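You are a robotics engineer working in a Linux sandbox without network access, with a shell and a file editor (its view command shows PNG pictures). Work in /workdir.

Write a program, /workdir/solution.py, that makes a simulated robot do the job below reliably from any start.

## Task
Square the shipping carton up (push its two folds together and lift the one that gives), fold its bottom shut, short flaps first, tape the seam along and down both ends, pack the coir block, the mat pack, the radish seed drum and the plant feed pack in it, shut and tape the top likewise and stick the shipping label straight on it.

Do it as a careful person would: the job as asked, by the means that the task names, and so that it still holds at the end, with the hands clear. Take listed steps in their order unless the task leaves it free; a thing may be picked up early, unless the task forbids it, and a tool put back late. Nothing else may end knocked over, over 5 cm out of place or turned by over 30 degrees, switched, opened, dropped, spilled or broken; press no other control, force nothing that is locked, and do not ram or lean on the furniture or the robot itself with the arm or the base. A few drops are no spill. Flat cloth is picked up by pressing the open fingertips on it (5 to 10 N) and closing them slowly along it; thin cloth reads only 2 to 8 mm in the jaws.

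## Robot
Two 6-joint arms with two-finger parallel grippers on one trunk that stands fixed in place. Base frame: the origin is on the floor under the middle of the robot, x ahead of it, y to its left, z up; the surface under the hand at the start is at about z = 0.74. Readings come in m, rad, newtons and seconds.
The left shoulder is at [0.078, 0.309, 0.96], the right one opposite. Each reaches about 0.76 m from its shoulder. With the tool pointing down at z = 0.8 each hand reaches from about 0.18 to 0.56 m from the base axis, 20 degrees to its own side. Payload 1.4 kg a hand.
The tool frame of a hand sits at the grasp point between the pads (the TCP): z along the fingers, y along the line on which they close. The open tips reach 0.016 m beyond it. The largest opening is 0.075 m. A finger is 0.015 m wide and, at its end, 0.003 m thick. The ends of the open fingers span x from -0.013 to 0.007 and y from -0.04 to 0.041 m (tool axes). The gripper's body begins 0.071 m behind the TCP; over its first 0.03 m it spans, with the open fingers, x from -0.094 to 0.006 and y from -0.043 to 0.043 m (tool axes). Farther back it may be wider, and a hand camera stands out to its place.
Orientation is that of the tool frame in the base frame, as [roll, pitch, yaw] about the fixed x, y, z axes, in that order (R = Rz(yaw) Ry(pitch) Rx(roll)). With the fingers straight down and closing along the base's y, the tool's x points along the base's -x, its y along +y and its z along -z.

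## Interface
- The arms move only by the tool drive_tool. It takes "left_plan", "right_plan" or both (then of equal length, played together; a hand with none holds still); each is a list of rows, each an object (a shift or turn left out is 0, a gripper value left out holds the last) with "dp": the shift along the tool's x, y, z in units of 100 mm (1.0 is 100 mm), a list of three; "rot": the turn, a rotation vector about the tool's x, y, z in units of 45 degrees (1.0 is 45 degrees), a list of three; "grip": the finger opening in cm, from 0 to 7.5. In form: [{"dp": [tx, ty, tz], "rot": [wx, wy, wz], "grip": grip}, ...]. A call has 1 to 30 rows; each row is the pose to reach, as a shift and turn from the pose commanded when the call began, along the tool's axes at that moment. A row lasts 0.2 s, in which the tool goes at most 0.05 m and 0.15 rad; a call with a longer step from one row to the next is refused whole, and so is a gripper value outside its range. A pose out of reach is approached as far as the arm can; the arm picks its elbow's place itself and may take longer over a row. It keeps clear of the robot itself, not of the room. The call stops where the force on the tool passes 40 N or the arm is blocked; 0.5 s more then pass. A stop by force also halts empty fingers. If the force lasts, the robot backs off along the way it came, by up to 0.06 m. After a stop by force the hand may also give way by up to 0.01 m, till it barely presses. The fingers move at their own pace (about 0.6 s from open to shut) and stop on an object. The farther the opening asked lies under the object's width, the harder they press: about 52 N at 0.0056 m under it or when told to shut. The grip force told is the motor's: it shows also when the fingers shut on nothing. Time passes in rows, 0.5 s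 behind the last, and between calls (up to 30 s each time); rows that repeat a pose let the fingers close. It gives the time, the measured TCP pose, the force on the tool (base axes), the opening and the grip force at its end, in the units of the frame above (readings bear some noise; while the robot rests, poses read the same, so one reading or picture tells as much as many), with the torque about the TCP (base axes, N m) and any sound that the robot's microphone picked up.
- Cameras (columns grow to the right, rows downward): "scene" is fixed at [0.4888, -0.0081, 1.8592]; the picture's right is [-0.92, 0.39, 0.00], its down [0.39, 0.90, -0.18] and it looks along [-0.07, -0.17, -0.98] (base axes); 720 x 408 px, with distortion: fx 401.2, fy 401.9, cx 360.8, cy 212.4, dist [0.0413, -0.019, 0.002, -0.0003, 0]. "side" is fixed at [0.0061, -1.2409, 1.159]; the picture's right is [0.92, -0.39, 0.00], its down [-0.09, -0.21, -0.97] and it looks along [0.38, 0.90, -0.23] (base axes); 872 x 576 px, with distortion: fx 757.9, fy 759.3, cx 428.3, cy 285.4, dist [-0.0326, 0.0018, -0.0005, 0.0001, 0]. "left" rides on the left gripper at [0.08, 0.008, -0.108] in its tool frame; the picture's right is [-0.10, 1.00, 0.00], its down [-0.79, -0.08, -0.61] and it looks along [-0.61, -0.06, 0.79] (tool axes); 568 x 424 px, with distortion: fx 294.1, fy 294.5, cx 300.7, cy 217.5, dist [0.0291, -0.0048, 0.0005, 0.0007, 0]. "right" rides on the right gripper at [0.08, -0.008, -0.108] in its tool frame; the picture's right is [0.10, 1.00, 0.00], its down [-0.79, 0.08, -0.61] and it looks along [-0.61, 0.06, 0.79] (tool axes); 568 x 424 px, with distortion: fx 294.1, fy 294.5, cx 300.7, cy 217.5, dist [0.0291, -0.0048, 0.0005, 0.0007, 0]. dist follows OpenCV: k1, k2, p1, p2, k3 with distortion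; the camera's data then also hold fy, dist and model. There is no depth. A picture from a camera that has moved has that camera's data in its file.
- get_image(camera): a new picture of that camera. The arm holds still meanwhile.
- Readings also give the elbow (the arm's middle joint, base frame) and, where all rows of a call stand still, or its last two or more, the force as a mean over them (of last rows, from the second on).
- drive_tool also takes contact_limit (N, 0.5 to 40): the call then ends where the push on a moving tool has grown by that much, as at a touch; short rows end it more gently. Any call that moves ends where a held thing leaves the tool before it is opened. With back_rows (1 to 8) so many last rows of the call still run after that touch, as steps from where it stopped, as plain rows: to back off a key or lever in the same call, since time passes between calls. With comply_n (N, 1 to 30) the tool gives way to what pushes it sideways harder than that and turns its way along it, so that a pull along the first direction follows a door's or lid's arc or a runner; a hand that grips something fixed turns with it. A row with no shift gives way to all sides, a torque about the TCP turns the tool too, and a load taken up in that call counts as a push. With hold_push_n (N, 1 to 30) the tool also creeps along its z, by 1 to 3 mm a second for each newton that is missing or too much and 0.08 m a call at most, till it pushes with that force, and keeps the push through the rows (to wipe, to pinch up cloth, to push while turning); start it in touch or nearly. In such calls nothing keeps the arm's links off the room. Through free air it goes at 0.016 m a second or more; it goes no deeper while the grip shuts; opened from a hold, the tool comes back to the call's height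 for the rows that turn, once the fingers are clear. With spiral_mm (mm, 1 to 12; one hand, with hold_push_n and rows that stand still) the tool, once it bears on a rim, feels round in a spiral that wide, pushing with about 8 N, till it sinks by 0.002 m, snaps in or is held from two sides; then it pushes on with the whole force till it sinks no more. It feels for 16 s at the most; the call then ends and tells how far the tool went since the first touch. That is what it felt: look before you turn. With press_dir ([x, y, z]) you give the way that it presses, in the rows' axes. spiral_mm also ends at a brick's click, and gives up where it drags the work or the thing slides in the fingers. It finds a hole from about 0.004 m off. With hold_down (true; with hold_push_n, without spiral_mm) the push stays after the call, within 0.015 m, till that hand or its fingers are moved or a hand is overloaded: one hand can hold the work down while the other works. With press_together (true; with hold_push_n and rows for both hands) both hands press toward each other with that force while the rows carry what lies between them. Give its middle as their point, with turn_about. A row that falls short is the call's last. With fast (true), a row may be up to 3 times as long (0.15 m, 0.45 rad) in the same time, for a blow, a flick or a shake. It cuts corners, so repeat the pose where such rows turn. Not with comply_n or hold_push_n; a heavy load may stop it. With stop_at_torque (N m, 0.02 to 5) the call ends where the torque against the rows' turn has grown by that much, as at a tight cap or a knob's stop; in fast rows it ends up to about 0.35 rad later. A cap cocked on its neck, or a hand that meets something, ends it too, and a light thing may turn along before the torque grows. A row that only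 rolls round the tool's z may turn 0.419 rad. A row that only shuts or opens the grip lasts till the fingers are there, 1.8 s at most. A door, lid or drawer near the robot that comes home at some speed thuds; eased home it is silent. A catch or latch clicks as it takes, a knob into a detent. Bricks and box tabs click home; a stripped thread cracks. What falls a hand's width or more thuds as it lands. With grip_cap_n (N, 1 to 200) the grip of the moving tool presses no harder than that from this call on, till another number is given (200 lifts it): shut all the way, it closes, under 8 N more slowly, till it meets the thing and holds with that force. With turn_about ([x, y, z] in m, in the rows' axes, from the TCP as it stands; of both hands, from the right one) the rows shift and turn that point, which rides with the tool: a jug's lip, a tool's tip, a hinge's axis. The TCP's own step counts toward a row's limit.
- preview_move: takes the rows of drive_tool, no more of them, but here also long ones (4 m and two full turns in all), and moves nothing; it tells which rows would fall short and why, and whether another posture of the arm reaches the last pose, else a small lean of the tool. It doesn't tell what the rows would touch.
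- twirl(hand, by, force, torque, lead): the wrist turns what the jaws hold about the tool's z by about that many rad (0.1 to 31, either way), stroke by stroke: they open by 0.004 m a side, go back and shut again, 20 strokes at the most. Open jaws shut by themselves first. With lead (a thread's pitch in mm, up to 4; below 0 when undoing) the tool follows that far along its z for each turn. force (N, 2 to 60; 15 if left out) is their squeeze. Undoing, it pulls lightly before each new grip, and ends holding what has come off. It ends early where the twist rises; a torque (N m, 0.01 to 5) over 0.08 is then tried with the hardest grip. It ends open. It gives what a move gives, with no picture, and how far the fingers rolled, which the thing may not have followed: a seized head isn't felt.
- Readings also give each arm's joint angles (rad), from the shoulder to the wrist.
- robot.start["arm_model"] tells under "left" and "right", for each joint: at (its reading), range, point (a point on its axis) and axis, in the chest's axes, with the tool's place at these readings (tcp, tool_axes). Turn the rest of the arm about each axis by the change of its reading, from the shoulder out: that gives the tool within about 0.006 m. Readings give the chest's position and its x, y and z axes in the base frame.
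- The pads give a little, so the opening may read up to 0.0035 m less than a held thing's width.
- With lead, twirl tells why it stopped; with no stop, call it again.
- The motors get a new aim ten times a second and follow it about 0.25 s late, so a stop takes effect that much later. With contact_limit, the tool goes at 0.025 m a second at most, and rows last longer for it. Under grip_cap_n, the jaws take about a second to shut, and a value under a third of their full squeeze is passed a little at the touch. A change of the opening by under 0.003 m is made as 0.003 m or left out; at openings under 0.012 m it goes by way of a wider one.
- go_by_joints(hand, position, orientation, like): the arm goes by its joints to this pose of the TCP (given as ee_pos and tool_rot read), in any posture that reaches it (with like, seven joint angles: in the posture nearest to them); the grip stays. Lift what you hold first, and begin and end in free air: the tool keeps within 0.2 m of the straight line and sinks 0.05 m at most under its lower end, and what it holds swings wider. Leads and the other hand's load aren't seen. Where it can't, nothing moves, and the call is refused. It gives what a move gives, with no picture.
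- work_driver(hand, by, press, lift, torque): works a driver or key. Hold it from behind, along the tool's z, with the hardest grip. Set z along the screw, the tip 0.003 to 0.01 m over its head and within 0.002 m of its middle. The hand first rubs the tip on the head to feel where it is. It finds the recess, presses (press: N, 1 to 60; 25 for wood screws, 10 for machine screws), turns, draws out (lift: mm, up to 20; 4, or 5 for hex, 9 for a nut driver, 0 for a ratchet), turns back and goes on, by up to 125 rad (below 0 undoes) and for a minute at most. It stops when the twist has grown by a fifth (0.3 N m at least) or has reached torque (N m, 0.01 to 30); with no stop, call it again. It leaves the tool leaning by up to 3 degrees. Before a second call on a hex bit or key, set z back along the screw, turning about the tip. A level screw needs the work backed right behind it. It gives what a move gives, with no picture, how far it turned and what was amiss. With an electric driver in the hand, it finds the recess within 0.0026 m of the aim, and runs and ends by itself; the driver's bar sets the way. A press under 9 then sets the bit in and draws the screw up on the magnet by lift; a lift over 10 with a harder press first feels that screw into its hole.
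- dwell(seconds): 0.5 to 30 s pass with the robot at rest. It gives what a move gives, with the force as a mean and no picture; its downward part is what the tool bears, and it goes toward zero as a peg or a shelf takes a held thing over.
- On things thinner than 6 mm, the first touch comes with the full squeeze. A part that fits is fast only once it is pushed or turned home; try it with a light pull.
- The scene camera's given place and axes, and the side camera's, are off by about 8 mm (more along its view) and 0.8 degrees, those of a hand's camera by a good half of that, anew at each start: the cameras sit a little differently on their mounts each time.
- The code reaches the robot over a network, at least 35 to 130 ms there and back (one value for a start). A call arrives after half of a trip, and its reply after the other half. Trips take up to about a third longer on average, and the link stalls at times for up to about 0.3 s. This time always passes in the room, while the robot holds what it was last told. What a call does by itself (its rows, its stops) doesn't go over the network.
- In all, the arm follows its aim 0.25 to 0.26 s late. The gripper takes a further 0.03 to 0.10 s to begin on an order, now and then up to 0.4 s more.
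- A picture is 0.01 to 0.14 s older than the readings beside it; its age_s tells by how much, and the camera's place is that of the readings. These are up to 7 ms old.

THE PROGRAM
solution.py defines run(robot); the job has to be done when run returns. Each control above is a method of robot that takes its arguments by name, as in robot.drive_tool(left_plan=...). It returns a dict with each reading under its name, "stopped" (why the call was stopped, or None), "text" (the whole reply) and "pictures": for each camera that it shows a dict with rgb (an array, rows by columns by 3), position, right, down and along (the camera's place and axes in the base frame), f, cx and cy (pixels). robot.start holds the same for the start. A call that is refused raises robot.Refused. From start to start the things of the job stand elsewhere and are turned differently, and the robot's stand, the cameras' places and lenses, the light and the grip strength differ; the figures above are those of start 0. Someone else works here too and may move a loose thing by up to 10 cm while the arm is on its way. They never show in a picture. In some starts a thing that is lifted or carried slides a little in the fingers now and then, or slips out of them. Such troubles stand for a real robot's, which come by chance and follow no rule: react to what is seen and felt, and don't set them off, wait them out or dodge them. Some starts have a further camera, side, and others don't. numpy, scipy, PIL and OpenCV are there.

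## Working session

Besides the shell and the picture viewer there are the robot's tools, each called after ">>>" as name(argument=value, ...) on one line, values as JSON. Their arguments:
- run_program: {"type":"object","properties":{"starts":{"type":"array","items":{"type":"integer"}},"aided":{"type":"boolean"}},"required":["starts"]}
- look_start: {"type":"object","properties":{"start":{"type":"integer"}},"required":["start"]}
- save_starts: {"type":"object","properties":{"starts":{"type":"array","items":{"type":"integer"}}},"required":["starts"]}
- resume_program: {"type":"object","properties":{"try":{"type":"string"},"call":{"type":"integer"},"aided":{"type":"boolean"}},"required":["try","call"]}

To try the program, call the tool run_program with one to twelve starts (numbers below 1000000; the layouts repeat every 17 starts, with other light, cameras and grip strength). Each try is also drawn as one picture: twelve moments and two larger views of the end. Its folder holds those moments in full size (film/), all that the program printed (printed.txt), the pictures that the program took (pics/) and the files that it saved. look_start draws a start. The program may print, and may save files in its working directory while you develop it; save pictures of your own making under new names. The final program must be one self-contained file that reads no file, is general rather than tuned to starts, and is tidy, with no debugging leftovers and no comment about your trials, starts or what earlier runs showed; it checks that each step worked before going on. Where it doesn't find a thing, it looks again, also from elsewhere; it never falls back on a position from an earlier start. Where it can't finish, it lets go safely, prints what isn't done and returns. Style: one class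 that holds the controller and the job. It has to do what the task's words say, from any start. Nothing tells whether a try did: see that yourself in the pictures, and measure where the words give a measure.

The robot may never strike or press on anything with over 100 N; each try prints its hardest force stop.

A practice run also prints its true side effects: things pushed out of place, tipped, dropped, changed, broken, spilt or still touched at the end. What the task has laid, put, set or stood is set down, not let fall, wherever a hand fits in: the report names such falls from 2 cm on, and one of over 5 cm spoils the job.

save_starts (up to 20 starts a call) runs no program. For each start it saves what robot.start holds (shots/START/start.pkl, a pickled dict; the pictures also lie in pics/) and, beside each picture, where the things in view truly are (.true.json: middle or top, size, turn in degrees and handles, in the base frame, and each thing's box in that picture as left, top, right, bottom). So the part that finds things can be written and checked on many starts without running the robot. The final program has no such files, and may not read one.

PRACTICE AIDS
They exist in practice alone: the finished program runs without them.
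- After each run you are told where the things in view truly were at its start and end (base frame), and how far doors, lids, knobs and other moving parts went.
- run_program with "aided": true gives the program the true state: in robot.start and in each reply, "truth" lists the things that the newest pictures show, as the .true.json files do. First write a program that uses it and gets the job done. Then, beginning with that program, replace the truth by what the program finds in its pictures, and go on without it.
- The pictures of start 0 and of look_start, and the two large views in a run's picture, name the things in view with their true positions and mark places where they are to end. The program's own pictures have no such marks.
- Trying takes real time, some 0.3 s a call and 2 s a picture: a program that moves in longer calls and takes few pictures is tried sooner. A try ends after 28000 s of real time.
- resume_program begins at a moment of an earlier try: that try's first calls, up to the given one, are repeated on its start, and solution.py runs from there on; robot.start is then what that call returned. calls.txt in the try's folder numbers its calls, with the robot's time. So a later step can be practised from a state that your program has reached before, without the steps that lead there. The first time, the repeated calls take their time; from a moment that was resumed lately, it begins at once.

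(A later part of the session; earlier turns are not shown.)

```bash
cd /workdir && cat src/30_control.py
```

```text
# ---------------------------------------------------------------- the robot and its job

class Packer:
    """The controller of both arms, and the job."""

    def __init__(self, robot):
        self.robot = robot
        self.reading = robot.start
        self.rehearsal = None
        self.arms = {}
        for hand in SIDE:
            self.arms[hand] = Record(
                q=self.joints(hand), command=self.read_pose(hand), in_step=True, lag=FRICTION_LAG.copy(),
                slack=np.zeros(6), bias=np.zeros(6), error=np.zeros(13), grip=robot.start[hand + "_finger_gap"],
                push=ZERO, contact=TIP, load=None, weight=0.0, weight_at=ZERO, held=np.zeros((0, 4)))
        self.table, self.table_z = None, 0.74
        self.things, self.zones = {}, {}
        self.mounts = {camera: np.zeros(6) for camera in ("left", "right", "scene")}
        self.lenses = {}
        self.first_view = [self.view(camera, robot.start["pictures"][camera]) for camera in self.mounts][-1]
        self.work = self.gun_home = self.missed = self.label = None
        self.heard, self.tape_force = "", 7.0
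        self.taped, self.fallen, self.packed, self.tries, self.seed = set(), set(), {}, Counter(), 0

    # ------------------------------------------------------------ readings

    def read_pose(self, hand):
        R = Rotation.from_euler("xyz", self.reading[hand + "_tool_rot"]).as_matrix()
        return np.array(self.reading[hand + "_ee_pos"], float), R

    def joints(self, hand):
        return self.arms[hand].q if self.rehearsal else inverse(*self.read_pose(hand), hand)[0]

    def pose(self, hand):
        """Where the tool is."""
        return Way(*true_forward(self.joints(hand), hand, self.arms[hand].error))

    def aim(self, hand):
        """Where the tool was last told to be."""
        arm = self.arms[hand]
        return Way(*true_forward(arm.q, hand, arm.error), arm.grip, arm.push)

    def gap(self, hand):
        return self.arms[hand].grip if self.rehearsal else self.reading[hand + "_finger_gap"]

    # ------------------------------------------------------------ motion

    def spring_offset(self, hand, q, push):
        """How far the soft joints must be driven past q to bear the load and give the push."""
        arm = self.arms[hand]
        torque = joint_torques(q, hand, arm.weight_at, arm.weight * Z) if arm.weight else 0
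        return (torque + (joint_torques(q, hand, arm.contact, push) if np.any(push) else 0)) / STIFFNESS

    def move(self, speed=0.12, joints=False, hold=0, **ways):
        """Moves one or both hands through their ways, in straight lines or by the joints."""
        ways = {hand: way if isinstance(way, list) else [way] for hand, way in ways.items()}
        legs = max(map(len, ways.values()))
        for hand, given in ways.items():
            ways[hand] = [self.aim(hand)]
            for way in given + given[-1:] * (legs - len(given)):
                ways[hand].append(way if way.grip is not None else way._replace(grip=ways[hand][-1].grip))

        def state(hand, at):
            leg, error = min(int(at), legs - 1), self.arms[hand].error
            (a, b), part = ways[hand][leg:leg + 2], at - leg
            if joints:
                q, room = true_inverse(b.p, b.R, hand, error)
                first = true_inverse(a.p, a.R, hand, error)[0] if leg else self.arms[hand].q
                q = first + part * (q - first)
            else:
                q, room = true_inverse(a.p + part * (b.p - a.p), a.R @ spin(part * unspin(a.R.T @ b.R)), hand, error)
            if room < -0.03:
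                raise Trouble(f"the {hand} hand cannot reach that far")
            return q, a.grip + part * (b.grip - a.grip), a.push + part * (b.push - a.push)

        if self.rehearsal:
            return self.imagine({hand: [state(hand, leg + 1) for leg in range(legs)] for hand in ways})
        marks, spans = np.linspace(0, legs, 4 * legs + 1), 0.01
        for hand in ways:
            q = np.array([q + self.spring_offset(hand, q, push) / 2 for q, _, push in (state(hand, m) for m in marks)])
            p, R = forward(q, hand)
            turns = np.maximum(norm(unspin(np.swapaxes(R[:-1], 1, 2) @ R[1:])), np.abs(np.diff(q, axis=0)).max(1) / 1.5)
            spans = np.maximum(spans, np.maximum(norm(np.diff(p, axis=0)) / speed, turns / min(0.62, 0.2 + 3 * speed)))
        times = np.r_[0, np.cumsum(spans)]
        pace = np.r_[0.6, np.ones(max(0, int(np.ceil(times[-1] / 0.2 - 1.6)))), 0.7, 0.3, np.zeros(hold)]
        steps = np.interp(np.cumsum(pace) / pace.sum() * times[-1], times, marks)
        self.play({hand: [state(hand, at) for at in steps] for hand in ways})

    def play(self, states, **options):
        """Drives through rows of (joint angles, grip, push), leading each joint by its friction."""
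        if self.rehearsal:
            return self.imagine(states)
        paths = {hand: [] for hand in states}
        for row in zip(*states.values()):
            ends, cuts = {}, 1
            for hand, (q, grip, push) in zip(states, row):
                arm = self.arms[hand]
                arm.slack = np.clip(arm.slack + np.clip((q - arm.q) / (0.15 * DEG), -1.2, 1.2), -1, 1)
                arm.bias = arm.bias * np.exp(-np.abs(q - arm.q).max() / 0.3)
                lead = q + arm.slack * arm.lag + arm.bias + self.spring_offset(hand, q, push)
                p, R = forward(np.clip(lead, Q_LOW + vec(0, 0, 0.3, 0, 0, 0) + 0.01, Q_HIGH - 0.01), hand)
                p0, R0 = (paths[hand] or [arm.command])[-1][:2]
                turn = unspin(R0.T @ R)
                ends[hand] = p0, R0, p - p0, turn, None if grip == arm.grip and not options else grip
                cuts = max(cuts, int(max(norm(p - p0) / 0.049, norm(turn) / 0.146)) + 1)
                arm.q, arm.grip, arm.push = q, grip, push
            for hand, (p, R, shift, turn, grip) in ends.items():
                paths[hand] += [(p + shift * k / cuts, R @ spin(turn * k / cuts), grip) for k in range(1, cuts + 1)]
        count = max(map(len, paths.values()))
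        for chunk in np.array_split(np.arange(count), -(-count // 30)):
            self.send({hand: [path[k] for k in chunk] for hand, path in paths.items()}, options)

    def send(self, paths, options):
        plans = {}
        for hand, path in paths.items():
            p0, R0 = self.arms[hand].command
            plans[hand + "_plan"] = [
                {"dp": (R0.T @ (p - p0) * 10).tolist(), "rot": (unspin(R0.T @ R) / (45 * DEG)).tolist(),
                 **({} if grip is None else {"grip": float(np.clip(100 * grip, 0, 7.5))})} for p, R, grip in path]
        try:
            self.reading = self.robot.drive_tool(**plans, **options)
        except self.robot.Refused as refusal:
            raise Trouble(f"a move was refused: {refusal}") from None
        self.heard += str(self.reading.get("heard", ""))
        fault = self.reading["stopped"] or next((key for key in self.reading if "out of reach" in key), None)
        for hand, path in paths.items():
            self.arms[hand].command = path[-1][:2]
        if not fault:
            return
        for hand, arm in self.arms.items():
            stopped = hand in paths or f"({hand} hand)" in fault
            arm.in_step = stopped and "measured one" in fault
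            if stopped:
                arm.command, arm.q = self.read_pose(hand), self.joints(hand)
                arm.slack, arm.bias, arm.push = np.zeros(6), np.zeros(6), ZERO
        raise Trouble(f"a move was cut short: {fault}")

    def resync(self, hand):
        """After a stop, makes the robot's commanded pose a known one again. Needs free air."""
        arm = self.arms[hand]
        p, R = forward(arm.q, hand)
        try:
            self.reading = self.robot.go_by_joints(hand=hand, position=p.tolist(), like=np.insert(arm.q, 2, 0).tolist(),
                                                   orientation=Rotation.from_matrix(R).as_euler("xyz").tolist())
        except self.robot.Refused:
            return
        arm.command, arm.in_step = (p, R), not self.reading["stopped"]

    def settle(self, *hands):
        """Takes out what the joints of free hands still lag behind."""
        for hand in hands:
            arm = self.arms[hand]
            miss = arm.q - self.joints(hand)
            way = np.sign(miss) * (np.abs(miss) > 0.12 * DEG)
            arm.bias = arm.bias + miss * (way * arm.slack > 0.9)
            arm.slack = np.where(way != 0, way, arm.slack)
        self.play({hand: [(self.arms[hand].q, self.arms[hand].grip, self.arms[hand].push)] * 2 for hand in hands})

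    def shift(self, hand, by, speed=0.12, push=ZERO, grip=None):
        aim = self.aim(hand)
        self.move(speed, **{hand: Way(aim.p + by, aim.R, grip, push)})

    def set_grip(self, hand, opening, force=200):
        """Opens or shuts the fingers; whether they then hold something is for the caller to check."""
        arm = self.arms[hand]
        with suppress(Trouble):
            self.play({hand: [(arm.q, opening, arm.push)]}, grip_cap_n=force)

    def wait(self, seconds):
        if not self.rehearsal:
            self.reading = self.robot.dwell(seconds=seconds)

    # ------------------------------------------------------------ planning

    def rehearse(self, steps, choice, cost=0.0):
        """Goes through steps in thought, on a table without the goods. Tells how awkward they are and what they sweep."""
        twin = copy(self)
        twin.arms, twin.things = deepcopy(self.arms), {name: thing for name, thing in self.things.items() if name not in GOODS}
        twin.rehearsal = run = Record(room=1, gap=1, apart=1, balls=[], boxes=[], carton=self.things["carton"], choice=choice)
        steps(twin, choice)
        balls = np.vstack(run.balls)
        lack = np.maximum(1 - vec(run.room / 0.15, run.gap / 0.015, run.apart / 0.015), 0)
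        return changed(run, cost=cost + 5 * lack @ lack, balls=balls[balls[:, 2] - balls[:, 3] < self.table_z + 0.08])

    def imagine(self, states):
        run = self.rehearsal
        for hand, rows in states.items():
            arm = self.arms[hand]
            q = np.array([row[0] for row in rows])
            arm.q, arm.grip, arm.push = rows[-1]
            balls = self.balls(hand, q)
            run.room = min(run.room, true_inverse(*true_forward(q, hand, arm.error), hand, arm.error)[1].min())
            run.gap = min(run.gap, self.clearance(hand, balls, ignore=("table", "carton", "gun", "arm")).min())
            run.balls.append(balls.reshape(-1, 4))
        run.apart = min(run.apart, ball_gap(self.balls("left"), self.balls("right")))
        self.imagine_carton()

    def imagine_carton(self):
        run, carton = self.rehearsal, self.things["carton"]
        if carton is run.carton:
            return
        run.carton, boxes = carton, solid(carton)
        points = np.vstack([lattice(box, 5) for box in boxes])
        run.gap = min(run.gap, self.inside_table(carton.p) - 0.05 - 0.03 * abs(carton.R[2, 1]),
                      *[box_distance(points, box).min() for box in ROBOT_BODY + solid(self.things["feeder"]) + solid(self.things["leaflet"])])
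        run.boxes += boxes

    def note(self, name, *stages):
        """Keeps track of the poses that a thing goes through."""
        for stage in stages:
            self.things[name] = stage
            if self.rehearsal:
                self.imagine_carton()

    def zone_gap(self, points):
        """How far points are from what the steps to come will sweep."""
        gap = np.ones(points.shape[:-1])
        for zone in self.zones.values():
            for box in zone.boxes:
                gap = np.minimum(gap, box_distance(points, box))
            for ball in zone.balls:
                gap = np.minimum(gap, norm(points - ball[:3]) - ball[3])
        return gap

    def free_room(self, points, ignore):
        boxes = [box for name, thing in self.things.items() if name not in ignore for box in solid(thing)]
        return np.min([self.zone_gap(points), self.inside_table(points), *[box_distance(points, box) for box in boxes]], 0)

    def inside_table(self, points):
        return (TABLE / 2 - np.abs((points - self.table.p) @ self.table.R)[..., :2]).min(-1)

    def balls(self, hand, q=None, grip=None):
        """Balls that fill an arm and what it holds; those of the fingers and of the held thing come last."""
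        arm = self.arms[hand]
        local = link_balls(hand, self.gap(hand) if grip is None else grip)
        local[-1] = np.vstack([local[-1], arm.held])
        parts = []
        q = inverse(*true_forward(arm.q if q is None else q, hand, arm.error), hand)[0]
        for (origin, R), part in zip(links(q, hand), local):
            centres = origin[..., None, :] + part[:, :3] @ np.swapaxes(R, -1, -2)
            parts.append(np.concatenate([centres, np.broadcast_to(part[:, 3:], centres[..., :1].shape)], -1))
        return np.concatenate(parts, -2)

    def clearance(self, hand, balls, touch=(), ignore=(), extra=()):
        """Gap to the surroundings. The fingers and what they hold may meet the things named in touch."""
        centres, radii = balls[..., :3], balls[..., 3]
        blunt = balls.shape[-2] - FINGER_BALLS - len(self.arms[hand].held)
        gaps = [(box_distance(centres[..., 5:, :], box) - radii[..., 5:]).min(-1) - 0.005 for box in ROBOT_BODY]
        if "table" not in ignore:
            gaps.append((centres[..., 2] - radii - self.table_z)[..., :blunt if "table" in touch else None].min(-1) + 0.005)
        solids = [(box, name in touch) for name, thing in self.things.items() if name not in ignore
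                  for box in solid(thing)] + [(box, True) for box in extra]
        for box, touched in solids:
            some = slice(5, blunt if touched else None)
            gaps.append((box_distance(centres[..., some, :], box) - radii[..., some]).min(-1))
        if "arm" not in ignore:
            gaps.append(ball_gap(balls, self.balls(OTHER[hand])) - 0.01)
        return np.min(gaps, 0)

    def rate(self, hand, p, R, grip=0.0, cost=0.0, touch=(), ignore=(), extra=None, ample=0.03, spare=0.3):
        """Costs of candidate runs of tool poses (candidates by steps); extra holds further boxes for each step."""
        p, R = np.broadcast_to(p, R.shape[:-1]), R
        q, room = true_inverse(p, R, hand, self.arms[hand].error)
        room = room.min(1) - (np.abs(np.diff(q, axis=1)).max((1, 2), initial=0) > 1.5)
        cost = cost + 4 * np.maximum(1 - room / spare, 0) ** 2
        keep = np.flatnonzero(room > 0.03)
        if not len(keep):
            raise Trouble(f"no pose of the {hand} hand reaches there")
        keep = keep[np.argsort(cost[keep])[:600]]
        balls = self.balls(hand, q[keep], grip)
        if extra is None:
            gap = self.clearance(hand, balls, touch, ignore).min(1)
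        else:
            gap = np.min([self.clearance(hand, balls[:, k], touch, ignore, more) for k, more in enumerate(extra)], 0)
        cost = cost[keep] + 6 * np.maximum(1 - gap / ample, 0) ** 2
        return [Record(index=keep[k], cost=cost[k], gap=gap[k], room=room[keep[k]], balls=balls[k],
                       ways=[Way(*pose) for pose in zip(p[keep[k]], R[keep[k]])]) for k in np.argsort(cost)[:60]]

    def easer(self, hand, ways, pitches, skews=(0,), tilts=(0,)):
        """A function that turns poses about the fingertips, as little as the arm needs to get through the given ones."""
        skew, tilt, pitch = grid(skews, tilts, pitches)
        before, after = rot(Z, skew), rot(X, tilt) @ rot(Y, pitch)
        R = before[:, None] @ np.array([way.R for way in ways]) @ after[:, None]
        k = self.rate(hand, np.array([way.p + way.R @ TIP for way in ways]) - R @ TIP, R, ways[0].grip,
                      (skew ** 2 + tilt ** 2 + pitch ** 2 / 2) / 20 ** 2, ignore=("table", "carton", "arm"), ample=0.02, spare=0.2)[0].index
        return lambda way: by_tip(way.p + way.R @ TIP, before[k] @ way.R @ after[k], way.grip, way.push)

    def route(self, hand, goal, grip):
        """Joint angles on a clear way to the goal."""
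        start, random = self.arms[hand].q, np.random.default_rng(self.seed)
        ends = self.clearance(hand, self.balls(hand, np.array([start, goal]), grip))

        def clear(q, want):
            need = np.minimum(*(gap - 0.004 + want * norm(q - end) for gap, end in zip(ends, (start, goal))))
            return self.clearance(hand, self.balls(hand, q, grip)) > np.minimum(need, want)

        def passable(a, b, want):
            return clear(np.linspace(a, b, 4 + int(np.abs(b - a).max() / 0.07)), want).all()

        for want in (0.03, 0.02, 0.008):
            if passable(start, goal, want):
                return [goal]
            vias = start + random.uniform(-0.4, 1.4, (500, 1)).clip(0, 1) * (goal - start)
            vias = vias + random.uniform(0.08, 0.6, (500, 1)) * random.normal(vec(0, -0.9, 0, 0, 0, 0), 0.8, (500, 6))
            vias = np.clip(vias, Q_LOW + vec(0.1, 0.1, 0.5, 0.1, 0.1, 0.1), Q_HIGH - 0.1)
            p, R = forward(vias, hand)
            vias = vias[(p[:, 0] > 0.05) & (np.abs(p[:, 1]) < 0.75) & (p[:, 2] < 1.35) & (norm(inverse(p, R, hand)[0] - vias) < 0.01)]
            nodes = np.vstack([start, goal, vias[clear(vias, want)][:150]])
            lengths, checked = norm((nodes[:, None] - nodes) * vec(1, 1, 1, 0.7, 0.7, 0.7)) + 0.2, set()
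            for _ in range(400):
                before, path = dijkstra(lengths, indices=1, return_predecessors=True)[1], [0]
                while path[-1] > 1 or len(path) == 1:
                    path.append(before[path[-1]])
                if path[-1] < 0:
                    break
                for a, b in sorted(set(zip(path, path[1:])) - checked, key=min):
                    if not passable(nodes[a], nodes[b], want):
                        lengths[a, b] = lengths[b, a] = np.inf
                        break
                    checked.add((a, b))
                else:
                    return list(nodes[path[1:]])
        raise Trouble(f"no clear way for the {hand} hand")

    def travel(self, **goals):
        """Brings one hand, or one after the other, through free air to a pose."""
        for hand, goal in goals.items():
            arm = self.arms[hand]
            q, room = true_inverse(goal.p, goal.R, hand, arm.error)
            if room < 0:
                raise Trouble(f"the {hand} hand cannot reach that far")
            if not arm.in_step:
                self.resync(hand)
            route = [q] if self.rehearsal else self.route(hand, q, max(self.gap(hand), goal.grip or 0))
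            ways = [Way(*true_forward(via, hand, arm.error)) for via in route[:-1]] + [goal]
            self.move(0.21, joints=True, **{hand: ways})

    def make_way(self, hand, balls):
        if ball_gap(self.balls(hand), balls).min() < 0.08:
            self.stow(hand, outward=20)

    def stow(self, *hands, outward=75):
        """Folds arms away to their sides."""
        for hand in hands:
            q = vec(-outward * DEG, -0.35, 2.0, 0.9, np.pi / 2, 0)
            if np.abs(q - self.arms[hand].q).max() > 0.05:
                self.travel(**{hand: Way(*true_forward(q, hand, self.arms[hand].error))})
```

```bash
cd /workdir && for s in 0 13; do echo "### $s"; awk '/^>> squaring/{n++} n==1||n==2' runs/072_start$s/log.txt | cut -c1-200 | grep -v "stopped :" | head -44; done; echo; echo "### ok ones"; for s in 12 14 16 11; do echo "# $s";  awk '/^>> squaring/{n++} n==1' runs/072_start$s/log.txt | grep -E "^ [0-9]+ .* L .* R |^ [0-9]+ .* R .* L " | sed -n 2,4p | cut -c1-200; done
```

```text
### 0
>> squaring the carton
 184 339s L 415,27,792 e-3,3,-5 r1 F6,-4,-4 g0
 185 341s R 437,-379,803 e0,1,1 r1 F-9,1,1 g0
   confirm 0.76/278 at 432,-181,742 y-88 w2 0,0,0,0 0,0,0,0 err 1,0,-3 max 4
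 191 344s L 418,25,796 e-1,1,-1 r0 F6,-4,-3 g0 R 438,-382,803 e1,-1,1 r0 F-8,1,1 g0
 192 347s L 415,18,753 e-4,14,6 r3 F-10,16,18 g0 R 434,-373,752 e-3,-8,2 r2 F8,-6,0 g0
 193 348s L 421,7,757 e0,0,0 r0 F1,-1,0 g0 R 434,-374,752 e0,0,0 r0 F-3,0,-1 g0
      box b:0,0,0,0 t:0,0,0,0 w2 [0.429, -0.116, 0.741] y-88 t0
TROUBLE a move was cut short: stopped in row 3 (left hand): the force on the tool passed its limit at 40 N (the readings are from after the stop); the commanded pose is now the measured one square_up:
 194 349s L 421,7,757 e0,0,0 r0 F3,-2,-1 g0 R 434,-374,752 e0,0,0 r0 F-3,0,0 g0
 195 350s L 421,5,758 e0,-2,2 r1 F1,-2,2 g15
 196 352s L 413,12,788 e-8,5,-8 r2 F-1,1,-5 g15
 197 353s L 404,20,780 e-9,8,-8 r2 F0,-1,2 g15 R 434,-375,753 e0,0,1 r0 F-8,1,2 g0
 198 354s R 434,-375,754 e0,0,2 r0 F-9,0,2 g15
      box b:0,0,0,0 t:0,0,0,0 w2 [0.43, -0.107, 0.741] y-88 t0
 199 355s R 431,-374,788 e-3,0,-5 r1 F0,-1,-6 g15
 200 358s R 318,-399,1030 e6,-2,5 r2 F4,1,2 g15
 201 361s L 317,387,1027 e-3,-2,8 r2 F1,-1,-4 g15
 202 365s L 347,-47,901 e-5,2,-6 r2 F-7,9,-2 g0
 203 368s R 357,-308,894 e-1,2,-1 r1 F-7,2,-1 g1
   carton 0.87/438 at 432,-182,742 y-88 w2 0,0,0,0 0,0,0,0 err 0,1,-3 max 4
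   spot gun 0.46/0.2 NO err 95,33,-5 148
   spot gun 0.56/0.9 NO err 5,-1,-5 0
   spot coir 0.88/1.0 err 2,2,-5 -1
   spot mat  0.56/0.4 NO err -3,9,-5 -16
   spot mat  0.80/1.0 err 0,1,-5 0
   spot radi 1.01/1.0 err 0,2,-5 0
   spot plan 0.00/0.0 NO
   spot plan 0.83/1.0 err 3,-5,-5 -8
== 209 squaring the carton
   squaring [0.432, -0.182, 0.742] -88.277 0.0 2.443 0.338 0.005 0.139 {'r': 'l carry_carton:1357', 'g': 'lr bend:1291', 'a': 'l carry_carton:1353', 'c': (0.005, 135, '429,-54,792')}
   park False [0.44, -0.6, 0.764] 50.0 0.041 0.362 0.052
>> squaring the carton
 210 378s L 414,34,791 e-5,8,-6 r2 F0,-2,4 g0
 211 380s R 436,-375,802 e0,4,0 r2 F-10,0,2 g1
   confirm 0.88/281 at 434,-183,742 y-88 w2 0,0,0,0 0,0,0,0 err 2,0,-4 max 5
 217 384s L 419,29,793 e-1,4,-3 r1 F-6,2,3 g0 R 438,-379,802 e2,1,0 r0 F7,-1,0 g1
 218 386s L 412,28,752 e-8,22,5 r4 F-12,20,22 g0 R 434,-367,752 e-1,-3,2 r1 F8,-6,0 g1
 219 387s L 416,17,756 e0,0,0 r0 F3,-4,0 g0 R 434,-365,752 e0,0,0 r0 F-1,1,1 g1
      box b:0,0,0,0 t:0,0,0,0 w2 [0.43, -0.104, 0.741] y-88 t0
TROUBLE a move was cut short: stopped in row 3 (left hand): the force on the tool passed its limit at 42 N (the readings are from after the stop); the commanded pose is now the measured one square_up:
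 220 388s L 416,20,755 e0,3,-1 r0 F3,-2,-1 g0 R 434,-365,752 e0,-1,0 r0 F-1,0,0 g1
 221 389s L 417,15,758 e1,-2,2 r1 F2,-3,0 g15
      box b:0,0,0,0 t:0,0,0,0 w2 [0.43, -0.105, 0.741] y-88 t0
### 13
>> squaring the carton
 183 339s L 373,133,801 e-4,1,-2 r1 F5,-3,-3 g0
 184 342s R 482,-260,810 e2,1,2 r1 F-8,-1,2 g0
   confirm 0.88/274 at 433,-68,748 y-76 w2 0,0,0,0 0,0,0,0 err 2,0,-2 max 3
 190 346s L 375,133,802 e-1,1,-1 r0 F6,-4,-4 g0 R 475,-260,808 e-4,0,-1 r1 F0,0,2 g0
 191 348s L 370,129,761 e0,0,0 r0 F0,1,0 g0 R 476,-259,759 e0,0,0 r0 F0,0,-2 g0
TROUBLE a move was cut short: stopped in row 7 (left hand): the force on the tool passed its limit at 40 N (the readings are from after the stop); the commanded pose is now the measured one square_up:
 192 349s L 370,129,761 e0,0,0 r0 F0,0,-1 g0 R 475,-259,759 e0,0,0 r0 F0,1,-2 g0
 193 350s L 371,127,762 e1,-2,1 r0 F-1,1,3 g15
 194 352s L 369,130,799 e-1,1,-2 r1 F0,0,-6 g15
 195 353s L 368,134,795 e-1,4,-4 r1 F-5,1,3 g15 R 475,-260,759 e-1,0,0 r0 F0,0,-2 g0
 196 354s R 475,-261,760 e0,-2,0 r1 F1,1,-3 g15
 197 356s R 474,-262,801 e-1,-2,2 r1 F-1,0,-5 g15
 198 358s R 318,-393,1032 e-2,1,9 r1 F4,0,4 g15
 199 361s L 323,389,1026 e0,-3,6 r2 F0,-1,-6 g15
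 200 364s L 350,71,912 e0,0,-8 r2 F-6,4,-2 g0
 201 368s R 364,-234,914 e-1,1,5 r0 F-7,2,0 g0
   carton 0.82/395 at 431,-68,750 y-76 w2 0,0,0,0 0,0,0,0 err 1,0,0 max 1
   spot gun 0.56/0.3 NO err 12,-3,-2 2
   spot gun 0.77/1.0 err 11,1,-2 3
   spot coir 0.79/1.0 err -1,-2,-2 1
   spot mat  0.92/1.0 err 1,-1,-2 -0
   spot radi 0.58/1.0 NO err -96,47,-2 -0
   spot radi 0.72/0.9 err 35,-13,-2 0
   spot plan 0.89/0.9 err -2,-2,-2 -8
== 207 squaring the carton
   squaring [0.431, -0.068, 0.75] -76.038 0.0 0.0 0.257 0.015 0.127 {'r': 'l carry_carton:1353', 'g': 'lr bend:1291', 'a': 'l set_grip:747'}
   park False [0.28, -0.5, 0.771] 50.0 0.027 0.646 0.052
>> squaring the carton
 208 378s L 371,135,798 e-4,3,-5 r2 F5,-4,-4 g0
 209 381s R 479,-259,816 e2,1,7 r1 F-10,-1,1 g0
   confirm 0.79/276 at 433,-68,748 y-76 w2 0,0,0,0 0,0,0,0 err 2,0,-3 max 3
 215 385s L 375,134,802 e0,2,-1 r1 F-1,-1,-5 g0 R 478,-259,811 e1,2,2 r0 F-1,-2,4 g0
 216 387s L 369,131,761 e0,0,0 r0 F0,1,2 g0 R 471,-252,758 e0,0,0 r0 F0,0,1 g0
TROUBLE a move was cut short: stopped in row 9 (left hand): the force on the tool passed its limit at 44 N (the readings are from after the stop); the commanded pose is now the measured one square_up:
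 217 389s L 369,132,761 e0,1,0 r0 F0,1,2 g0 R 471,-252,758 e0,0,0 r0 F0,1,2 g0
 218 390s L 370,130,762 e1,-2,2 r1 F-1,2,6 g15
 219 391s L 366,132,798 e-3,0,-2 r0 F-1,0,-7 g15
 220 392s L 361,135,794 e-5,3,-4 r1 F1,-2,3 g15 R 471,-253,759 e-1,-1,0 r0 F-7,0,2 g0
 221 393s R 472,-256,759 e0,-4,0 r1 F-8,-1,2 g15
      box b:0,0,0,0 t:0,0,0,0 w2 [0.412, 0.007, 0.746] y-76 t0
 222 395s R 470,-257,793 e-2,-5,-6 r1 F0,1,-4 g15
 223 398s R 323,-398,1024 e3,-4,1 r1 F5,0,4 g15
 224 401s L 321,391,1020 e-2,-1,0 r1 F1,0,-5 g15

### ok ones
# 12
 152 259s L 411,101,748 e0,-4,-3 r0 F-6,3,4 g0 R 412,-268,755 e-3,-2,2 r2 F-6,-5,6 g0
 153 262s L 411,93,751 e0,-12,-1 r2 F-5,24,4 g0 R 414,-259,756 e-2,7,1 r1 F8,-24,0 g0
 155 269s L 410,117,745 e0,10,-5 r3 F1,6,8 g0 R 401,-203,907 e-11,-68,8 r16 F-7,-18,4 g0
# 14
 184 314s L 426,73,746 e2,-2,2 r1 F-4,4,6 g0 R 441,-301,746 e-1,-6,1 r1 F2,-6,5 g0
 185 316s L 429,61,749 e5,-14,5 r3 F-7,25,6 g0 R 441,-292,747 e-1,3,-1 r0 F8,-26,0 g0
 187 324s L 427,75,744 e2,-2,1 r1 F2,1,6 g0 R 433,-161,887 e-1,3,-4 r0 F-8,-7,0 g0
# 16
 170 287s L 386,167,751 e-7,13,1 r3 F-1,13,12 g0 R 379,-214,752 e-4,2,1 r1 F-7,-6,6 g0
 171 290s L 386,156,753 e-7,2,3 r2 F1,29,9 g0 R 380,-201,754 e-4,16,0 r2 F6,-21,-1 g0
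 173 297s L 389,159,750 e-5,3,1 r1 F1,6,10 g0 R 385,-87,895 e1,-2,-2 r1 F-6,-8,3 g0
# 11
 229 419s L 462,-56,761 e-3,-2,3 r0 F-12,9,5 g0 R 455,-431,760 e-3,-6,1 r2 F7,-6,1 g0
 230 421s L 461,-67,764 e-5,-13,6 r2 F8,21,2 g0 R 455,-416,760 e-3,8,-2 r1 F7,-28,-1 g0
 232 429s L 465,-49,759 e-1,4,2 r2 F11,1,3 g0 R 470,-364,930 e12,-70,25 r15 F-2,-18,5 g0
```

```bash
cd /workdir && cat off.py | head -60 && cat src/00_geometry.py | sed -n 1,75p
```

```text
"""offline helpers: from off import *"""
import glob,os,json,sys
os.chdir('/workdir')
exec(compile(''.join(open(f).read() for f in sorted(glob.glob('src/[0-8]*.py')))+open('dev.py').read(),'/workdir/lib.py','exec'))
os.system('rm -f v/a.png; cat src/[0-8]*.py dev.py > lib.py')
np.set_printoptions(precision=3,suppress=True,linewidth=200)
def log(*a): print(*[np.round(x,3).tolist() if isinstance(x,(np.ndarray,float)) else x for x in a])
def load(f):
    v,st=pickle.loads(zlib.decompress(open(f,'rb').read())); s=Packer.__new__(Packer); vars(s).update(st)
    for a in s.arms.values(): a.error=np.r_[a.error,0][:13]
    v.open=v.open.astype(np.float32); v.tints=relative_tints(v,s.table_z); v.maps={}; v.nearness=0*v.open; up(s); v.warmth=warmth(v.rgb); s.rehearsal=None
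    return s,v
def views(d,cam=''): return sorted(glob.glob(f'runs/{d}/view*{cam}.pk'))
def shot(n):
    return Packer(Record(start=pickle.load(open(f'shots/{n}/start.pkl','rb'))))
def truth(n): return {t['name']:t for f in glob.glob(f'shots/{n}/pics/*.true.json') for t in json.load(open(f))['things']}
def mont(ims,cols,w,out='v/a.png'):
    ims=[cv2.resize(i,(w,int(i.shape[0]*w/i.shape[1])),interpolation=cv2.INTER_AREA if w<i.shape[1] else cv2.INTER_CUBIC) for i in ims]; h=max(i.shape[0] for i in ims)
    ims=[np.pad(i,((0,h-i.shape[0]),(0,0),(0,0))) for i in ims]; ims+=[ims[0]*0]*(-len(ims)%cols)
    cv2.imwrite(out,np.vstack([np.hstack(ims[i:i+cols]) for i in range(0,len(ims),cols)])[...,::-1])
def masked(v):
    im=v.rgb.copy(); cv2.drawContours(im,cv2.findContours(v.open.astype(np.uint8),cv2.RETR_LIST,cv2.CHAIN_APPROX_NONE)[0],-1,(0,255,255),1); return im
def dots(im,P,col=(255,0,0),r=1):
    for p in np.reshape(P,(-1,2)): cv2.circle(im,np.round(p*16).astype(int).tolist(),int(r*16),col,-1,cv2.LINE_AA,4)
    return im
def text(im,t): cv2.putText(im,str(t),(4,22),0,0.7,(255,255,0),2); return im
def scene(n):
    """a Dev controller for a layout, filled from truth, arms stowed"""
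    s=shot(n); s.__class__=Dev; T={k.replace('shipping carton ',''):t for k,t in truth(n).items()}
    s.robot=Record(T=T,fake=True); s.things={k:true_thing(T,k) for k in LOOKS if true_thing(T,k)}; s.table_z=min(t['foot_top_z'][0] for t in T.values() if 'foot_top_z' in t)
    for h in SIDE: s.arms[h].q=vec(-75*DEG,-.35,2,.9,np.pi/2,0)
    return s
SCENES=pickle.load(open('scenes.pk','rb'))
def full(n):
    s=shot(n); s.table_z,th=SCENES[n]; s.things=dict(th); s.table=s.things.pop('table')
    for h in SIDE: s.arms[h].q=vec(-75*DEG,-.35,2,.9,np.pi/2,0)
    return s
def mark(r,n):
    _,name,st,T=pickle.loads(zlib.decompress(open(glob.glob(f'runs/{r}*/mark_{n}.pk')[0],'rb').read())); s=Packer.__new__(Packer); vars(s).update(st); s.T=T; up(s); return s
def marks(r):
    import re
    return sorted(int(re.findall(r'mark_(\d+)',f)[0]) for f in glob.glob(f'runs/{r}/mark_*.pk'))
def up(s):
    for k,t in s.things.items(): t.size=getattr(t,'size',GOODS.get(k))
    if isinstance(s.packed,set): s.packed={}
    s.fallen=getattr(s,'fallen',set())
def drymark(n,text,k=0):
    b=[x for x in open(f'/tmp/dry/{n}/log.txt').read().split('\n== ')[1:] if text in x][k]
    _,name,st,T=pickle.loads(zlib.decompress(open(f'/tmp/dry/{n}/mark_{b.split()[0]}.pk','rb').read())); s=Packer.__new__(Packer); vars(s).update(st); up(s); return s
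"""Squares, tapes, packs and labels a shipping carton with two soft arms.

Lengths are in metres, forces in newtons, joint angles in radians and all other angles in degrees.
"""
from collections import Counter, namedtuple
from contextlib import suppress
from copy import copy, deepcopy
from itertools import product
from types import SimpleNamespace as Record

import cv2
import numpy as np
from scipy.ndimage import gaussian_filter1d, minimum_filter1d
from scipy.sparse.csgraph import dijkstra
from scipy.spatial.transform import Rotation

# ---------------------------------------------------------------- geometry

DEG = np.pi / 180
X, Y, Z = EYE = np.eye(3)
ZERO = np.zeros(3)
DOWN = np.diag([-1.0, 1.0, -1.0])
Box = namedtuple("Box", "centre half axes")
Way = namedtuple("Way", "p R grip push", defaults=(None, ZERO))


class Trouble(Exception):
    """A step cannot be done or did not work."""


def vec(*values):
    return np.array(values, float)


def norm(v):
    return np.linalg.norm(v, axis=-1)


def unit(v):
    return np.asarray(v, float) / np.maximum(norm(v), 1e-12)[..., None]


def sin(angle):
    return np.sin(np.asarray(angle) * DEG)


def cos(angle):
    return np.cos(np.asarray(angle) * DEG)


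def wrap(angle, period=360):
    return (angle + period / 2) % period - period / 2


def heading(v):
    return np.arctan2(v[..., 1], v[..., 0]) / DEG


def rot(axis, angle):
    """Rotation matrices about a unit axis, one for each angle."""
    c, s = cos(angle)[..., None, None], sin(angle)[..., None, None]
    x, y, z = axis
    return c * EYE + s * np.array([[0, -z, y], [z, 0, -x], [-y, x, 0]]) + (1 - c) * np.outer(axis, axis)


def spin(rotvec):
    return cv2.Rodrigues(np.asarray(rotvec, float))[0]


def unspin(R):
    return Rotation.from_matrix(R).as_rotvec()


def apply(R, v):
    return (R @ np.asarray(v, float)[..., None])[..., 0]
```

```bash
cd /workdir && cat src/00_geometry.py | sed -n 76,220p; cat > b.py <<'E'
from off import *
for h,p,R in (('left',vec(.419,.004,.747),leaning(-88,30,2)),('left',vec(.372,.12,.755),leaning(-76,30,14)),('right',vec(.434,-.37,.75),leaning(-88,3,2))):
    q=inverse(p,R,h)[0]; J=np.array([joint_torques(q,h,TIP,e) for e in EYE]); C=J@np.diag(1/STIFFNESS)@J.T; K=np.linalg.inv(C); print(K.round(0), np.linalg.eigh(K)[0], np.linalg.eigh(K)[1][:,2], K@vec(-.004,.014,.006))
E
python3 b.py
```

```text
def grid(*axes):
    """All combinations of the given values, as one flat array for each axis."""
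    return [a.ravel() for a in np.meshgrid(*axes, indexing="ij")]


def placed(boxes, origin, R):
    return [Box(origin + R @ b.centre, b.half, R @ b.axes) for b in boxes]


def box_distance(points, box):
    d = np.abs((points - box.centre) @ box.axes) - box.half
    return norm(np.maximum(d, 0)) + np.minimum(d.max(-1), 0)


def ball_gap(a, b):
    """Least gap between two sets of balls, each given as rows of x, y, z, radius."""
    square = (a[..., :, None, :3] ** 2).sum(-1) + (b[..., None, :, :3] ** 2).sum(-1)
    square = square - 2 * a[..., :3] @ np.swapaxes(b[..., :3], -1, -2)
    return (np.sqrt(np.maximum(square, 0)) - a[..., :, None, 3] - b[..., None, :, 3]).min((-1, -2))


# ---------------------------------------------------------------- the arms

SIDE = {"left": 1, "right": -1}
OTHER = {"left": "right", "right": "left"}
Q_LOW = vec(-2.583, -1.535, 0.035, -1.535, 0.035, -2.059)
Q_HIGH = vec(3.019, 2.059, 3.054, 1.535, 3.106, 2.059)
STIFFNESS = vec(80, 80, 80, 10, 10, 10)
FRICTION_LAG = vec(0.48, 1.48, 1.05, 1.3, 1.0, 0.87) * DEG
UPPER_ARM, FOREARM, WRIST, HAND = 0.264, vec(-0.06, 0, 0.245), 0.074, vec(0.044, 0, 0.166)
TIP, TIP_RADIUS = vec(-0.002, 0, 0.011), 0.005
ROBOT_BODY = [Box(vec(0.045, 0, 0.848), vec(0.12, 0.42, 0.02), EYE),
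              Box(vec(-0.02, 0, 1.1), vec(0.05, 0.05, 0.6), EYE),
              Box(vec(0.065, 0.3, 0.93), vec(0.05, 0.05, 0.065), EYE),
              Box(vec(0.065, -0.3, 0.93), vec(0.05, 0.05, 0.065), EYE)]


def leaning(way, tilt, roll):
    """Tool axes with the fingers tilted from straight down toward a heading; roll is the heading of the gripper's back."""
    return rot(Z, way) @ rot(Y, -np.asarray(tilt)) @ rot(Z, roll - way) @ DOWN


def by_tip(point, R, grip=None, push=ZERO):
    return Way(point - R @ TIP, R, grip, push)


def arm_foot(hand):
    return vec(0.06, 0.3 * SIDE[hand], 0.96)


def links(q, hand):
    """Origin and axes of upper arm, forearm, wrist and tool."""
    a, side = np.moveaxis(np.asarray(q), -1, 0) / DEG, SIDE[hand]
    turret = rot(Z, -side * a[0])
    upper = turret @ rot(Y, a[1])
    fore = upper @ rot(Y, a[2])
    wrist = fore @ rot(Y, a[3])
    tool = wrist @ rot(X, side * (90 - a[4])) @ rot(Z, -side * a[5])
    shoulder = arm_foot(hand) + 0.02 * turret[..., 0]
    elbow = shoulder + UPPER_ARM * upper[..., 2]
    knuckle = elbow + fore @ FOREARM
    return [(shoulder, upper), (elbow, fore), (knuckle, wrist), (knuckle + WRIST * wrist[..., 2] + tool @ HAND, tool)]


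def forward(q, hand):
    return links(q, hand)[-1]


def inverse(p, R, hand):
    """Joint angles for tool poses, and the room left to the nearest limit (below 0: out of reach)."""
    side = SIDE[hand]
    w = p - R @ HAND - arm_foot(hand)
    azimuth = np.arctan2(w[..., 1], w[..., 0])
    local = rot(Z, -azimuth / DEG) @ R
    sway = np.arcsin(np.clip(-local[..., 1, 2], -1, 1))
    pitch = (np.arctan2(local[..., 0, 2], local[..., 2, 2]) + 0.5) % (2 * np.pi) - 0.5
    rest = rot(X, -sway / DEG) @ rot(Y, -pitch / DEG) @ local
    out = np.hypot(w[..., 0], w[..., 1]) - 0.02 - WRIST * np.sin(pitch)
    up = w[..., 2] - WRIST * np.cos(pitch)
    span, fore = np.hypot(out, up), norm(FOREARM)
    bend = np.arccos(np.clip((span ** 2 - UPPER_ARM ** 2 - fore ** 2) / (2 * UPPER_ARM * fore), -1, 1))
    shoulder = np.arctan2(out, up) - np.arctan2(fore * np.sin(bend), UPPER_ARM + fore * np.cos(bend))
    elbow = bend + np.arctan2(-FOREARM[0], FOREARM[2])
    q = np.stack([-side * azimuth, shoulder, elbow, pitch - shoulder - elbow, np.pi / 2 - side * sway,
                  -side * np.arctan2(rest[..., 1, 0], rest[..., 0, 0])], -1)
    return q, np.minimum(np.minimum(q - Q_LOW, Q_HIGH - q).min(-1), 10 * (UPPER_ARM + fore - span))


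def joint_torques(q, hand, point, force):
    """What the joints must give for a force at a point that is given in the tool's axes."""
    (shoulder, upper), (elbow, _), (knuckle, wrist), (p, tool) = links(q, hand)
    side, across, hub = SIDE[hand], upper[:, 1], knuckle + WRIST * wrist[:, 2]
    axes = np.array([-side * Z, across, across, across, -side * wrist[:, 0], -side * tool[:, 2]])
    pivots = np.array([arm_foot(hand), shoulder, elbow, knuckle, hub, hub])
    return np.cross(axes, p + tool @ point - pivots) @ force


def reading_shift(q, hand, error):
    """The part of the readings' error that is a plain shift; it fades as the arm stretches."""
    out = error[6] * np.cos(q[..., 0]) - SIDE[hand] * error[7] * np.sin(q[..., 0])
    kept = np.clip(0.028 * (q[..., 2] - 0.38 - 7 * out + error[12]) / (np.abs(out) + 1e-6), 0, 1)
    return error[6:9] * (1 - (1 - kept[..., None]) * (X + Y))


def true_forward(q, hand, error):
    """Tool pose of an arm whose readings are off by error: joint zeros (6), shift (3), turn (3) and its fading."""
    p, R = forward(q + error[:6], hand)
    tilt, foot = spin(error[9:12]), arm_foot(hand)
    return foot + reading_shift(q, hand, error) + (p - foot) @ tilt.T, tilt @ R


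def true_inverse(p, R, hand, error):
    tilt, foot, shift = spin(error[9:12]), arm_foot(hand), error[6:9]
    for _ in range(6):
        q, room = inverse(foot + (p - foot - shift) @ tilt, tilt.T @ R, hand)
        q, before = q - error[:6], shift
        shift = reading_shift(q, hand, error)
        if np.abs(shift - before).max() < 2e-4:
            break
    return q, np.minimum(room, np.minimum(q - Q_LOW, Q_HIGH - q).min(-1))


def link_balls(hand, grip):
    """Balls that fill the four links, each in its own axes; the fingers come last."""
    line, gap = np.linspace, grip / 2
    tool = [line((-0.044, 0, -0.172, 0.032), (-0.044, 0, -0.112, 0.032), 3),
            line((0.01, 0, -0.128, 0.007), (0.06, 0, -0.128, 0.007), 3), [(0.09, 0.008 * SIDE[hand], -0.124, 0.016)]]
    tool += [line((-0.08, y, -0.085, 0.016), (-0.008, y, -0.085, 0.016), 4) for y in (-0.028, 0.028)]
    for s in (-1, 1):
        tool += [line((-0.005, s * (gap + 0.011), -0.06, 0.013), (-0.08, s * (gap + 0.011), -0.06, 0.013), 3),
                 line((-0.002, s * (gap + 0.007), -0.035, 0.009), (-0.053, s * (gap + 0.007), -0.037, 0.009), 3)]
    for s in (-1, 1):
        tool += [[(0.001, s * (gap + 0.004), -0.012, 0.006), (-0.029, s * (gap + 0.004), -0.012, 0.006),
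                  (-0.002, s * (gap + 0.002), 0.011, 0.005)]]
    return [line((0, 0, 0.09, 0.042), (0, 0, 0.264, 0.046), 5),
            line((-0.06, 0, 0.02, 0.036), (-0.06, 0, 0.2, 0.032), 6),
            vec((0, -0.012, 0, 0.036), (0, 0.012, 0, 0.036), (-0.045, 0, 0.035, 0.026), (-0.068, 0, WRIST, 0.036)),
            np.vstack(tool)]


FINGER_BALLS = 6
[[142. -21. -73.]
 [-21. 316. 208.]
 [-73. 208. 408.]] [109.457 169.935 586.101] [ 0.157 -0.61  -0.776] [-1.306  5.756  5.653]
[[ 147.  -55. -132.]
 [ -55.  446.  355.]
 [-132.  355.  701.]] [112.129 207.528 974.73 ] [ 0.167 -0.562 -0.81 ] [-2.148  8.595  9.711]
[[118.   8. -42.]
 [  8. 197.  35.]
 [-42.  35. 484.]] [111.246 194.639 492.84 ] [-0.108  0.115  0.988] [-0.616  2.939  3.566]
```

```bash
cd /workdir && for s in 071_start2 071_start3 071_start4 071_start7 071_start8 071_start9 071_start10 072_start11 072_start12 072_start14 072_start16; do echo "# $s"; awk '/^>> /{on=/squaring/; k=0; c=0} on&&/confirm/{c=1} on&&c&&/^ [0-9]+ /{k++} on&&c&&k>=1&&k<=4&&!/confirm/' runs/$s/log.txt | sed 's/b:[0-9,.-]* t:[0-9,.-]* //; s/ g0//g; s/^ [0-9]* [0-9]*s//; s/\[.*\] y[0-9-]*//; s/ *box/ box/; s/\([LR]\) [0-9]*,[0-9-]*,/\1 /g' | grep -v NEAR | tr '\n' '|' | cut -c1-900; echo; done
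```

```text
# 071_start2
 L 797 e-2,1,-2 r0 F-7,-1,1 R 804 e1,-1,1 r0 F-7,0,1| L 747 e0,-2,-2 r1 F-6,5,5 R 749 e-5,-3,-1 r1 F-8,-6,3| box w2  t0| L 749 e0,-7,0 r1 F-7,22,5 R 751 e-6,6,-2 r1 F13,-20,-2| box w2  t0| R 773 e-8,5,-3 r2 F13,-21,-2| box w2  t4| L 797 e-2,1,-2 r0 F7,0,-4 R 805 e3,1,2 r1 F-2,0,-2| L 747 e3,-2,-2 r1 F-5,4,4 R 749 e-3,-1,-1 r1 F-8,-6,3| box w2  t0| L 749 e3,-7,0 r1 F-8,24,4 R 751 e-6,7,-2 r1 F13,-23,-3| box w2  t0| R 778 e-6,8,2 r2 F10,-22,1| box w12  t0|

# 071_start3
 L 812 e0,0,0 r0 F-9,3,1 R 816 e0,0,1 r0 F-1,-1,-5| L 761 e0,-3,-1 r1 F-8,9,5 R 759 e-6,3,-4 r1 F1,-5,0| box w2  t0| L 763 e-3,-8,1 r1 F0,24,5 R 765 e-5,9,0 r2 F0,-23,-2| box w2  t1| R 791 e-6,11,2 r3 F0,-24,1| box w14  t0| L 807 e-1,-1,-2 r0 F6,0,-1 R 914 e-1,-1,-4 r1 F-1,2,3 g61| L 763 e5,13,4 r2 F14,1,3| R 885 e-1,1,1 r0 F4,4,2 g61| L 761 e1,7,2 r2 F-12,7,6 R 898 e1,7,-4 r2 F-4,-4,4 g59| box w100  t1|

# 071_start4
 L 796 e-2,1,-4 r1 F9,-3,-2 R 806 e0,0,2 r0 F-1,0,-3| L 755 e1,-3,4 r1 F-4,5,4 R 753 e-2,1,0 r1 F-9,-3,4| box w2  t0| L 756 e-3,-12,5 r1 F0,26,7 R 754 e0,5,0 r1 F-1,-24,-4| box w2  t0| R 779 e1,5,1 r1 F0,-24,-2| box w2  t4| L 804 e2,-3,3 r1 F-4,3,-2 R 805 e1,1,0 r0 F-2,-1,-4| L 754 e0,-5,3 r1 F-13,9,5 R 753 e-6,-3,0 r1 F-5,-6,6| box w2  t0| L 756 e-2,-15,5 r2 F-2,28,6 R 753 e-5,4,-2 r1 F-3,-28,-2| box w2  t0| R 780 e0,5,2 r1 F-1,-29,1| box w12  t0|

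# 071_start7
 L 798 e-1,0,-1 r1 F-6,0,1 R 801 e-2,1,-2 r0 F-1,0,2| L 752 e0,4,3 r1 F-8,7,10 R 750 e-4,-5,0 r2 F-4,-5,6| L 754 e6,-11,5 r2 F-7,22,7 R 751 e-5,2,-1 r1 F12,-22,-1| box w2  t0| R 772 e-8,1,-4 r2 F13,-21,-1| box w4  t2|

# 071_start8
 L 814 e-4,0,-1 r1 F0,-1,-4 R 816 e-1,0,-3 r0 F9,1,-1| L 765 e-1,5,0 r2 F-6,8,8 R 766 e-4,6,0 r1 F-8,-5,2| box w2  t0| L 766 e0,1,1 r1 F-10,24,8 R 767 e-5,13,-2 r2 F15,-18,-2| box w2  t0| R 793 e-4,12,1 r2 F13,-19,0| box w11  t0|

# 071_start9
 L 808 e0,0,-1 r0 F-7,-1,1 R 814 e-1,-2,2 r0 F-12,-2,1| L 760 e2,0,1 r0 F-7,4,7 R 767 e2,-3,8 r2 F7,-2,4| box w2  t0| L 761 e6,-6,2 r1 F-12,21,6 R 768 e-2,3,5 r1 F19,-18,2| box w2  t0| R 780 e-9,0,-6 r2 F19,-19,0| box w6  t0| L 806 e-3,0,-2 r1 F-7,-3,1 R 917 e0,1,0 r0 F-12,-4,-1 g60| L 758 e-10,11,0 r3 F-6,7,10| R 886 e0,1,4 r0 F0,1,4 g60| box w58  t0| L 757 e-9,10,0 r2 F-6,5,10 R 899 e-8,16,0 r3 F-7,-5,5 g60| box w106  t1|

# 071_start10
 L 809 e-2,1,-2 r0 F-6,-1,2 R 809 e-5,-2,-4 r1 F-1,-1,2| L 760 e4,-5,-1 r1 F-6,2,4 R 767 e2,-10,7 r2 F12,-3,3| box w2  t0| L 763 e9,-12,3 r3 F-11,19,3 R 767 e-2,1,4 r1 F14,-20,1| box w2  t0| R 781 e-5,0,-5 r1 F19,-19,-1| box w7  t0|

# 072_start11
 L 808 e0,-2,-1 r0 F-10,6,0 R 811 e0,0,-1 r0 F-11,2,0| L 761 e-3,-2,3 r0 F-12,9,5 R 760 e-3,-6,1 r2 F7,-6,1| L 764 e-5,-13,6 r2 F8,21,2 R 760 e-3,8,-2 r1 F7,-28,-1| box w2  t2| R 782 e-5,8,-3 r2 F8,-28,-2| box w2  t3| L 806 e-2,2,-3 r1 F-1,-1,3 R 812 e1,0,0 r0 F-11,4,0| L 761 e-1,-3,2 r0 F-13,11,5 R 760 e0,-3,1 r1 F7,-7,1| box w2  t0| L 761 e0,0,0 r0 F4,1,1 R 760 e0,0,0 r0 F-1,-2,-1|    ! stopped : stopped in row 11 (right hand): the arm was blocked; the commanded pose is now the measured one| box w2  t0|TROUBLE a move was cut short: stopped in row 11 (right hand): the arm was blocked; the commanded pose is now the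 measured one square_up:1304 go:1287 move:667 play:2105 play:691 send:2101 send:716| L 761 e0,1,0 r0 F4,1,0 R 760 e1,-1,0 r0 F0,-2,0| L 809 e0,-2,1 r1 F-8,4,1 R 812 e2,2,0 r0 F-1,0,-3| L 760 e-6,-7,2 r1 F-14,12,5 R 760 e-4,-3,1 r2 F9,-7,1| box w2  t0| L 763 e-8,-12,5 r1 F8,19,6

# 072_start12
 L 801 e1,0,0 r0 F0,-1,-3 R 806 e0,-1,1 r0 F-1,1,-3| L 748 e0,-4,-3 r0 F-6,3,4 R 755 e-3,-2,2 r2 F-6,-5,6| box w2  t0| L 751 e0,-12,-1 r2 F-5,24,4 R 756 e-2,7,1 r1 F8,-24,0| box w2  t0| R 775 e-2,6,-4 r1 F8,-25,-2| box w2  t3|

# 072_start14
 L 794 e0,-1,0 r0 F-2,1,-3 R 798 e1,1,1 r0 F-10,-1,2| L 746 e2,-2,2 r1 F-4,4,6 R 746 e-1,-6,1 r1 F2,-6,5| box w2  t0| L 749 e5,-14,5 r3 F-7,25,6 R 747 e-1,3,-1 r0 F8,-26,0| box w2  t0| R 771 e-4,4,0 r1 F8,-26,2| box w11  t0|

# 072_start16
 L 799 e0,-1,-1 r0 F0,0,-3 R 803 e0,0,-1 r0 F-1,-1,-3| L 751 e-7,13,1 r3 F-1,13,12 R 752 e-4,2,1 r1 F-7,-6,6| box w2  t0| L 753 e-7,2,3 r2 F1,29,9 R 754 e-4,16,0 r2 F6,-21,-1| box w2  t0| R 780 e-1,15,3 r3 F8,-22,0| box w12  t0|
```

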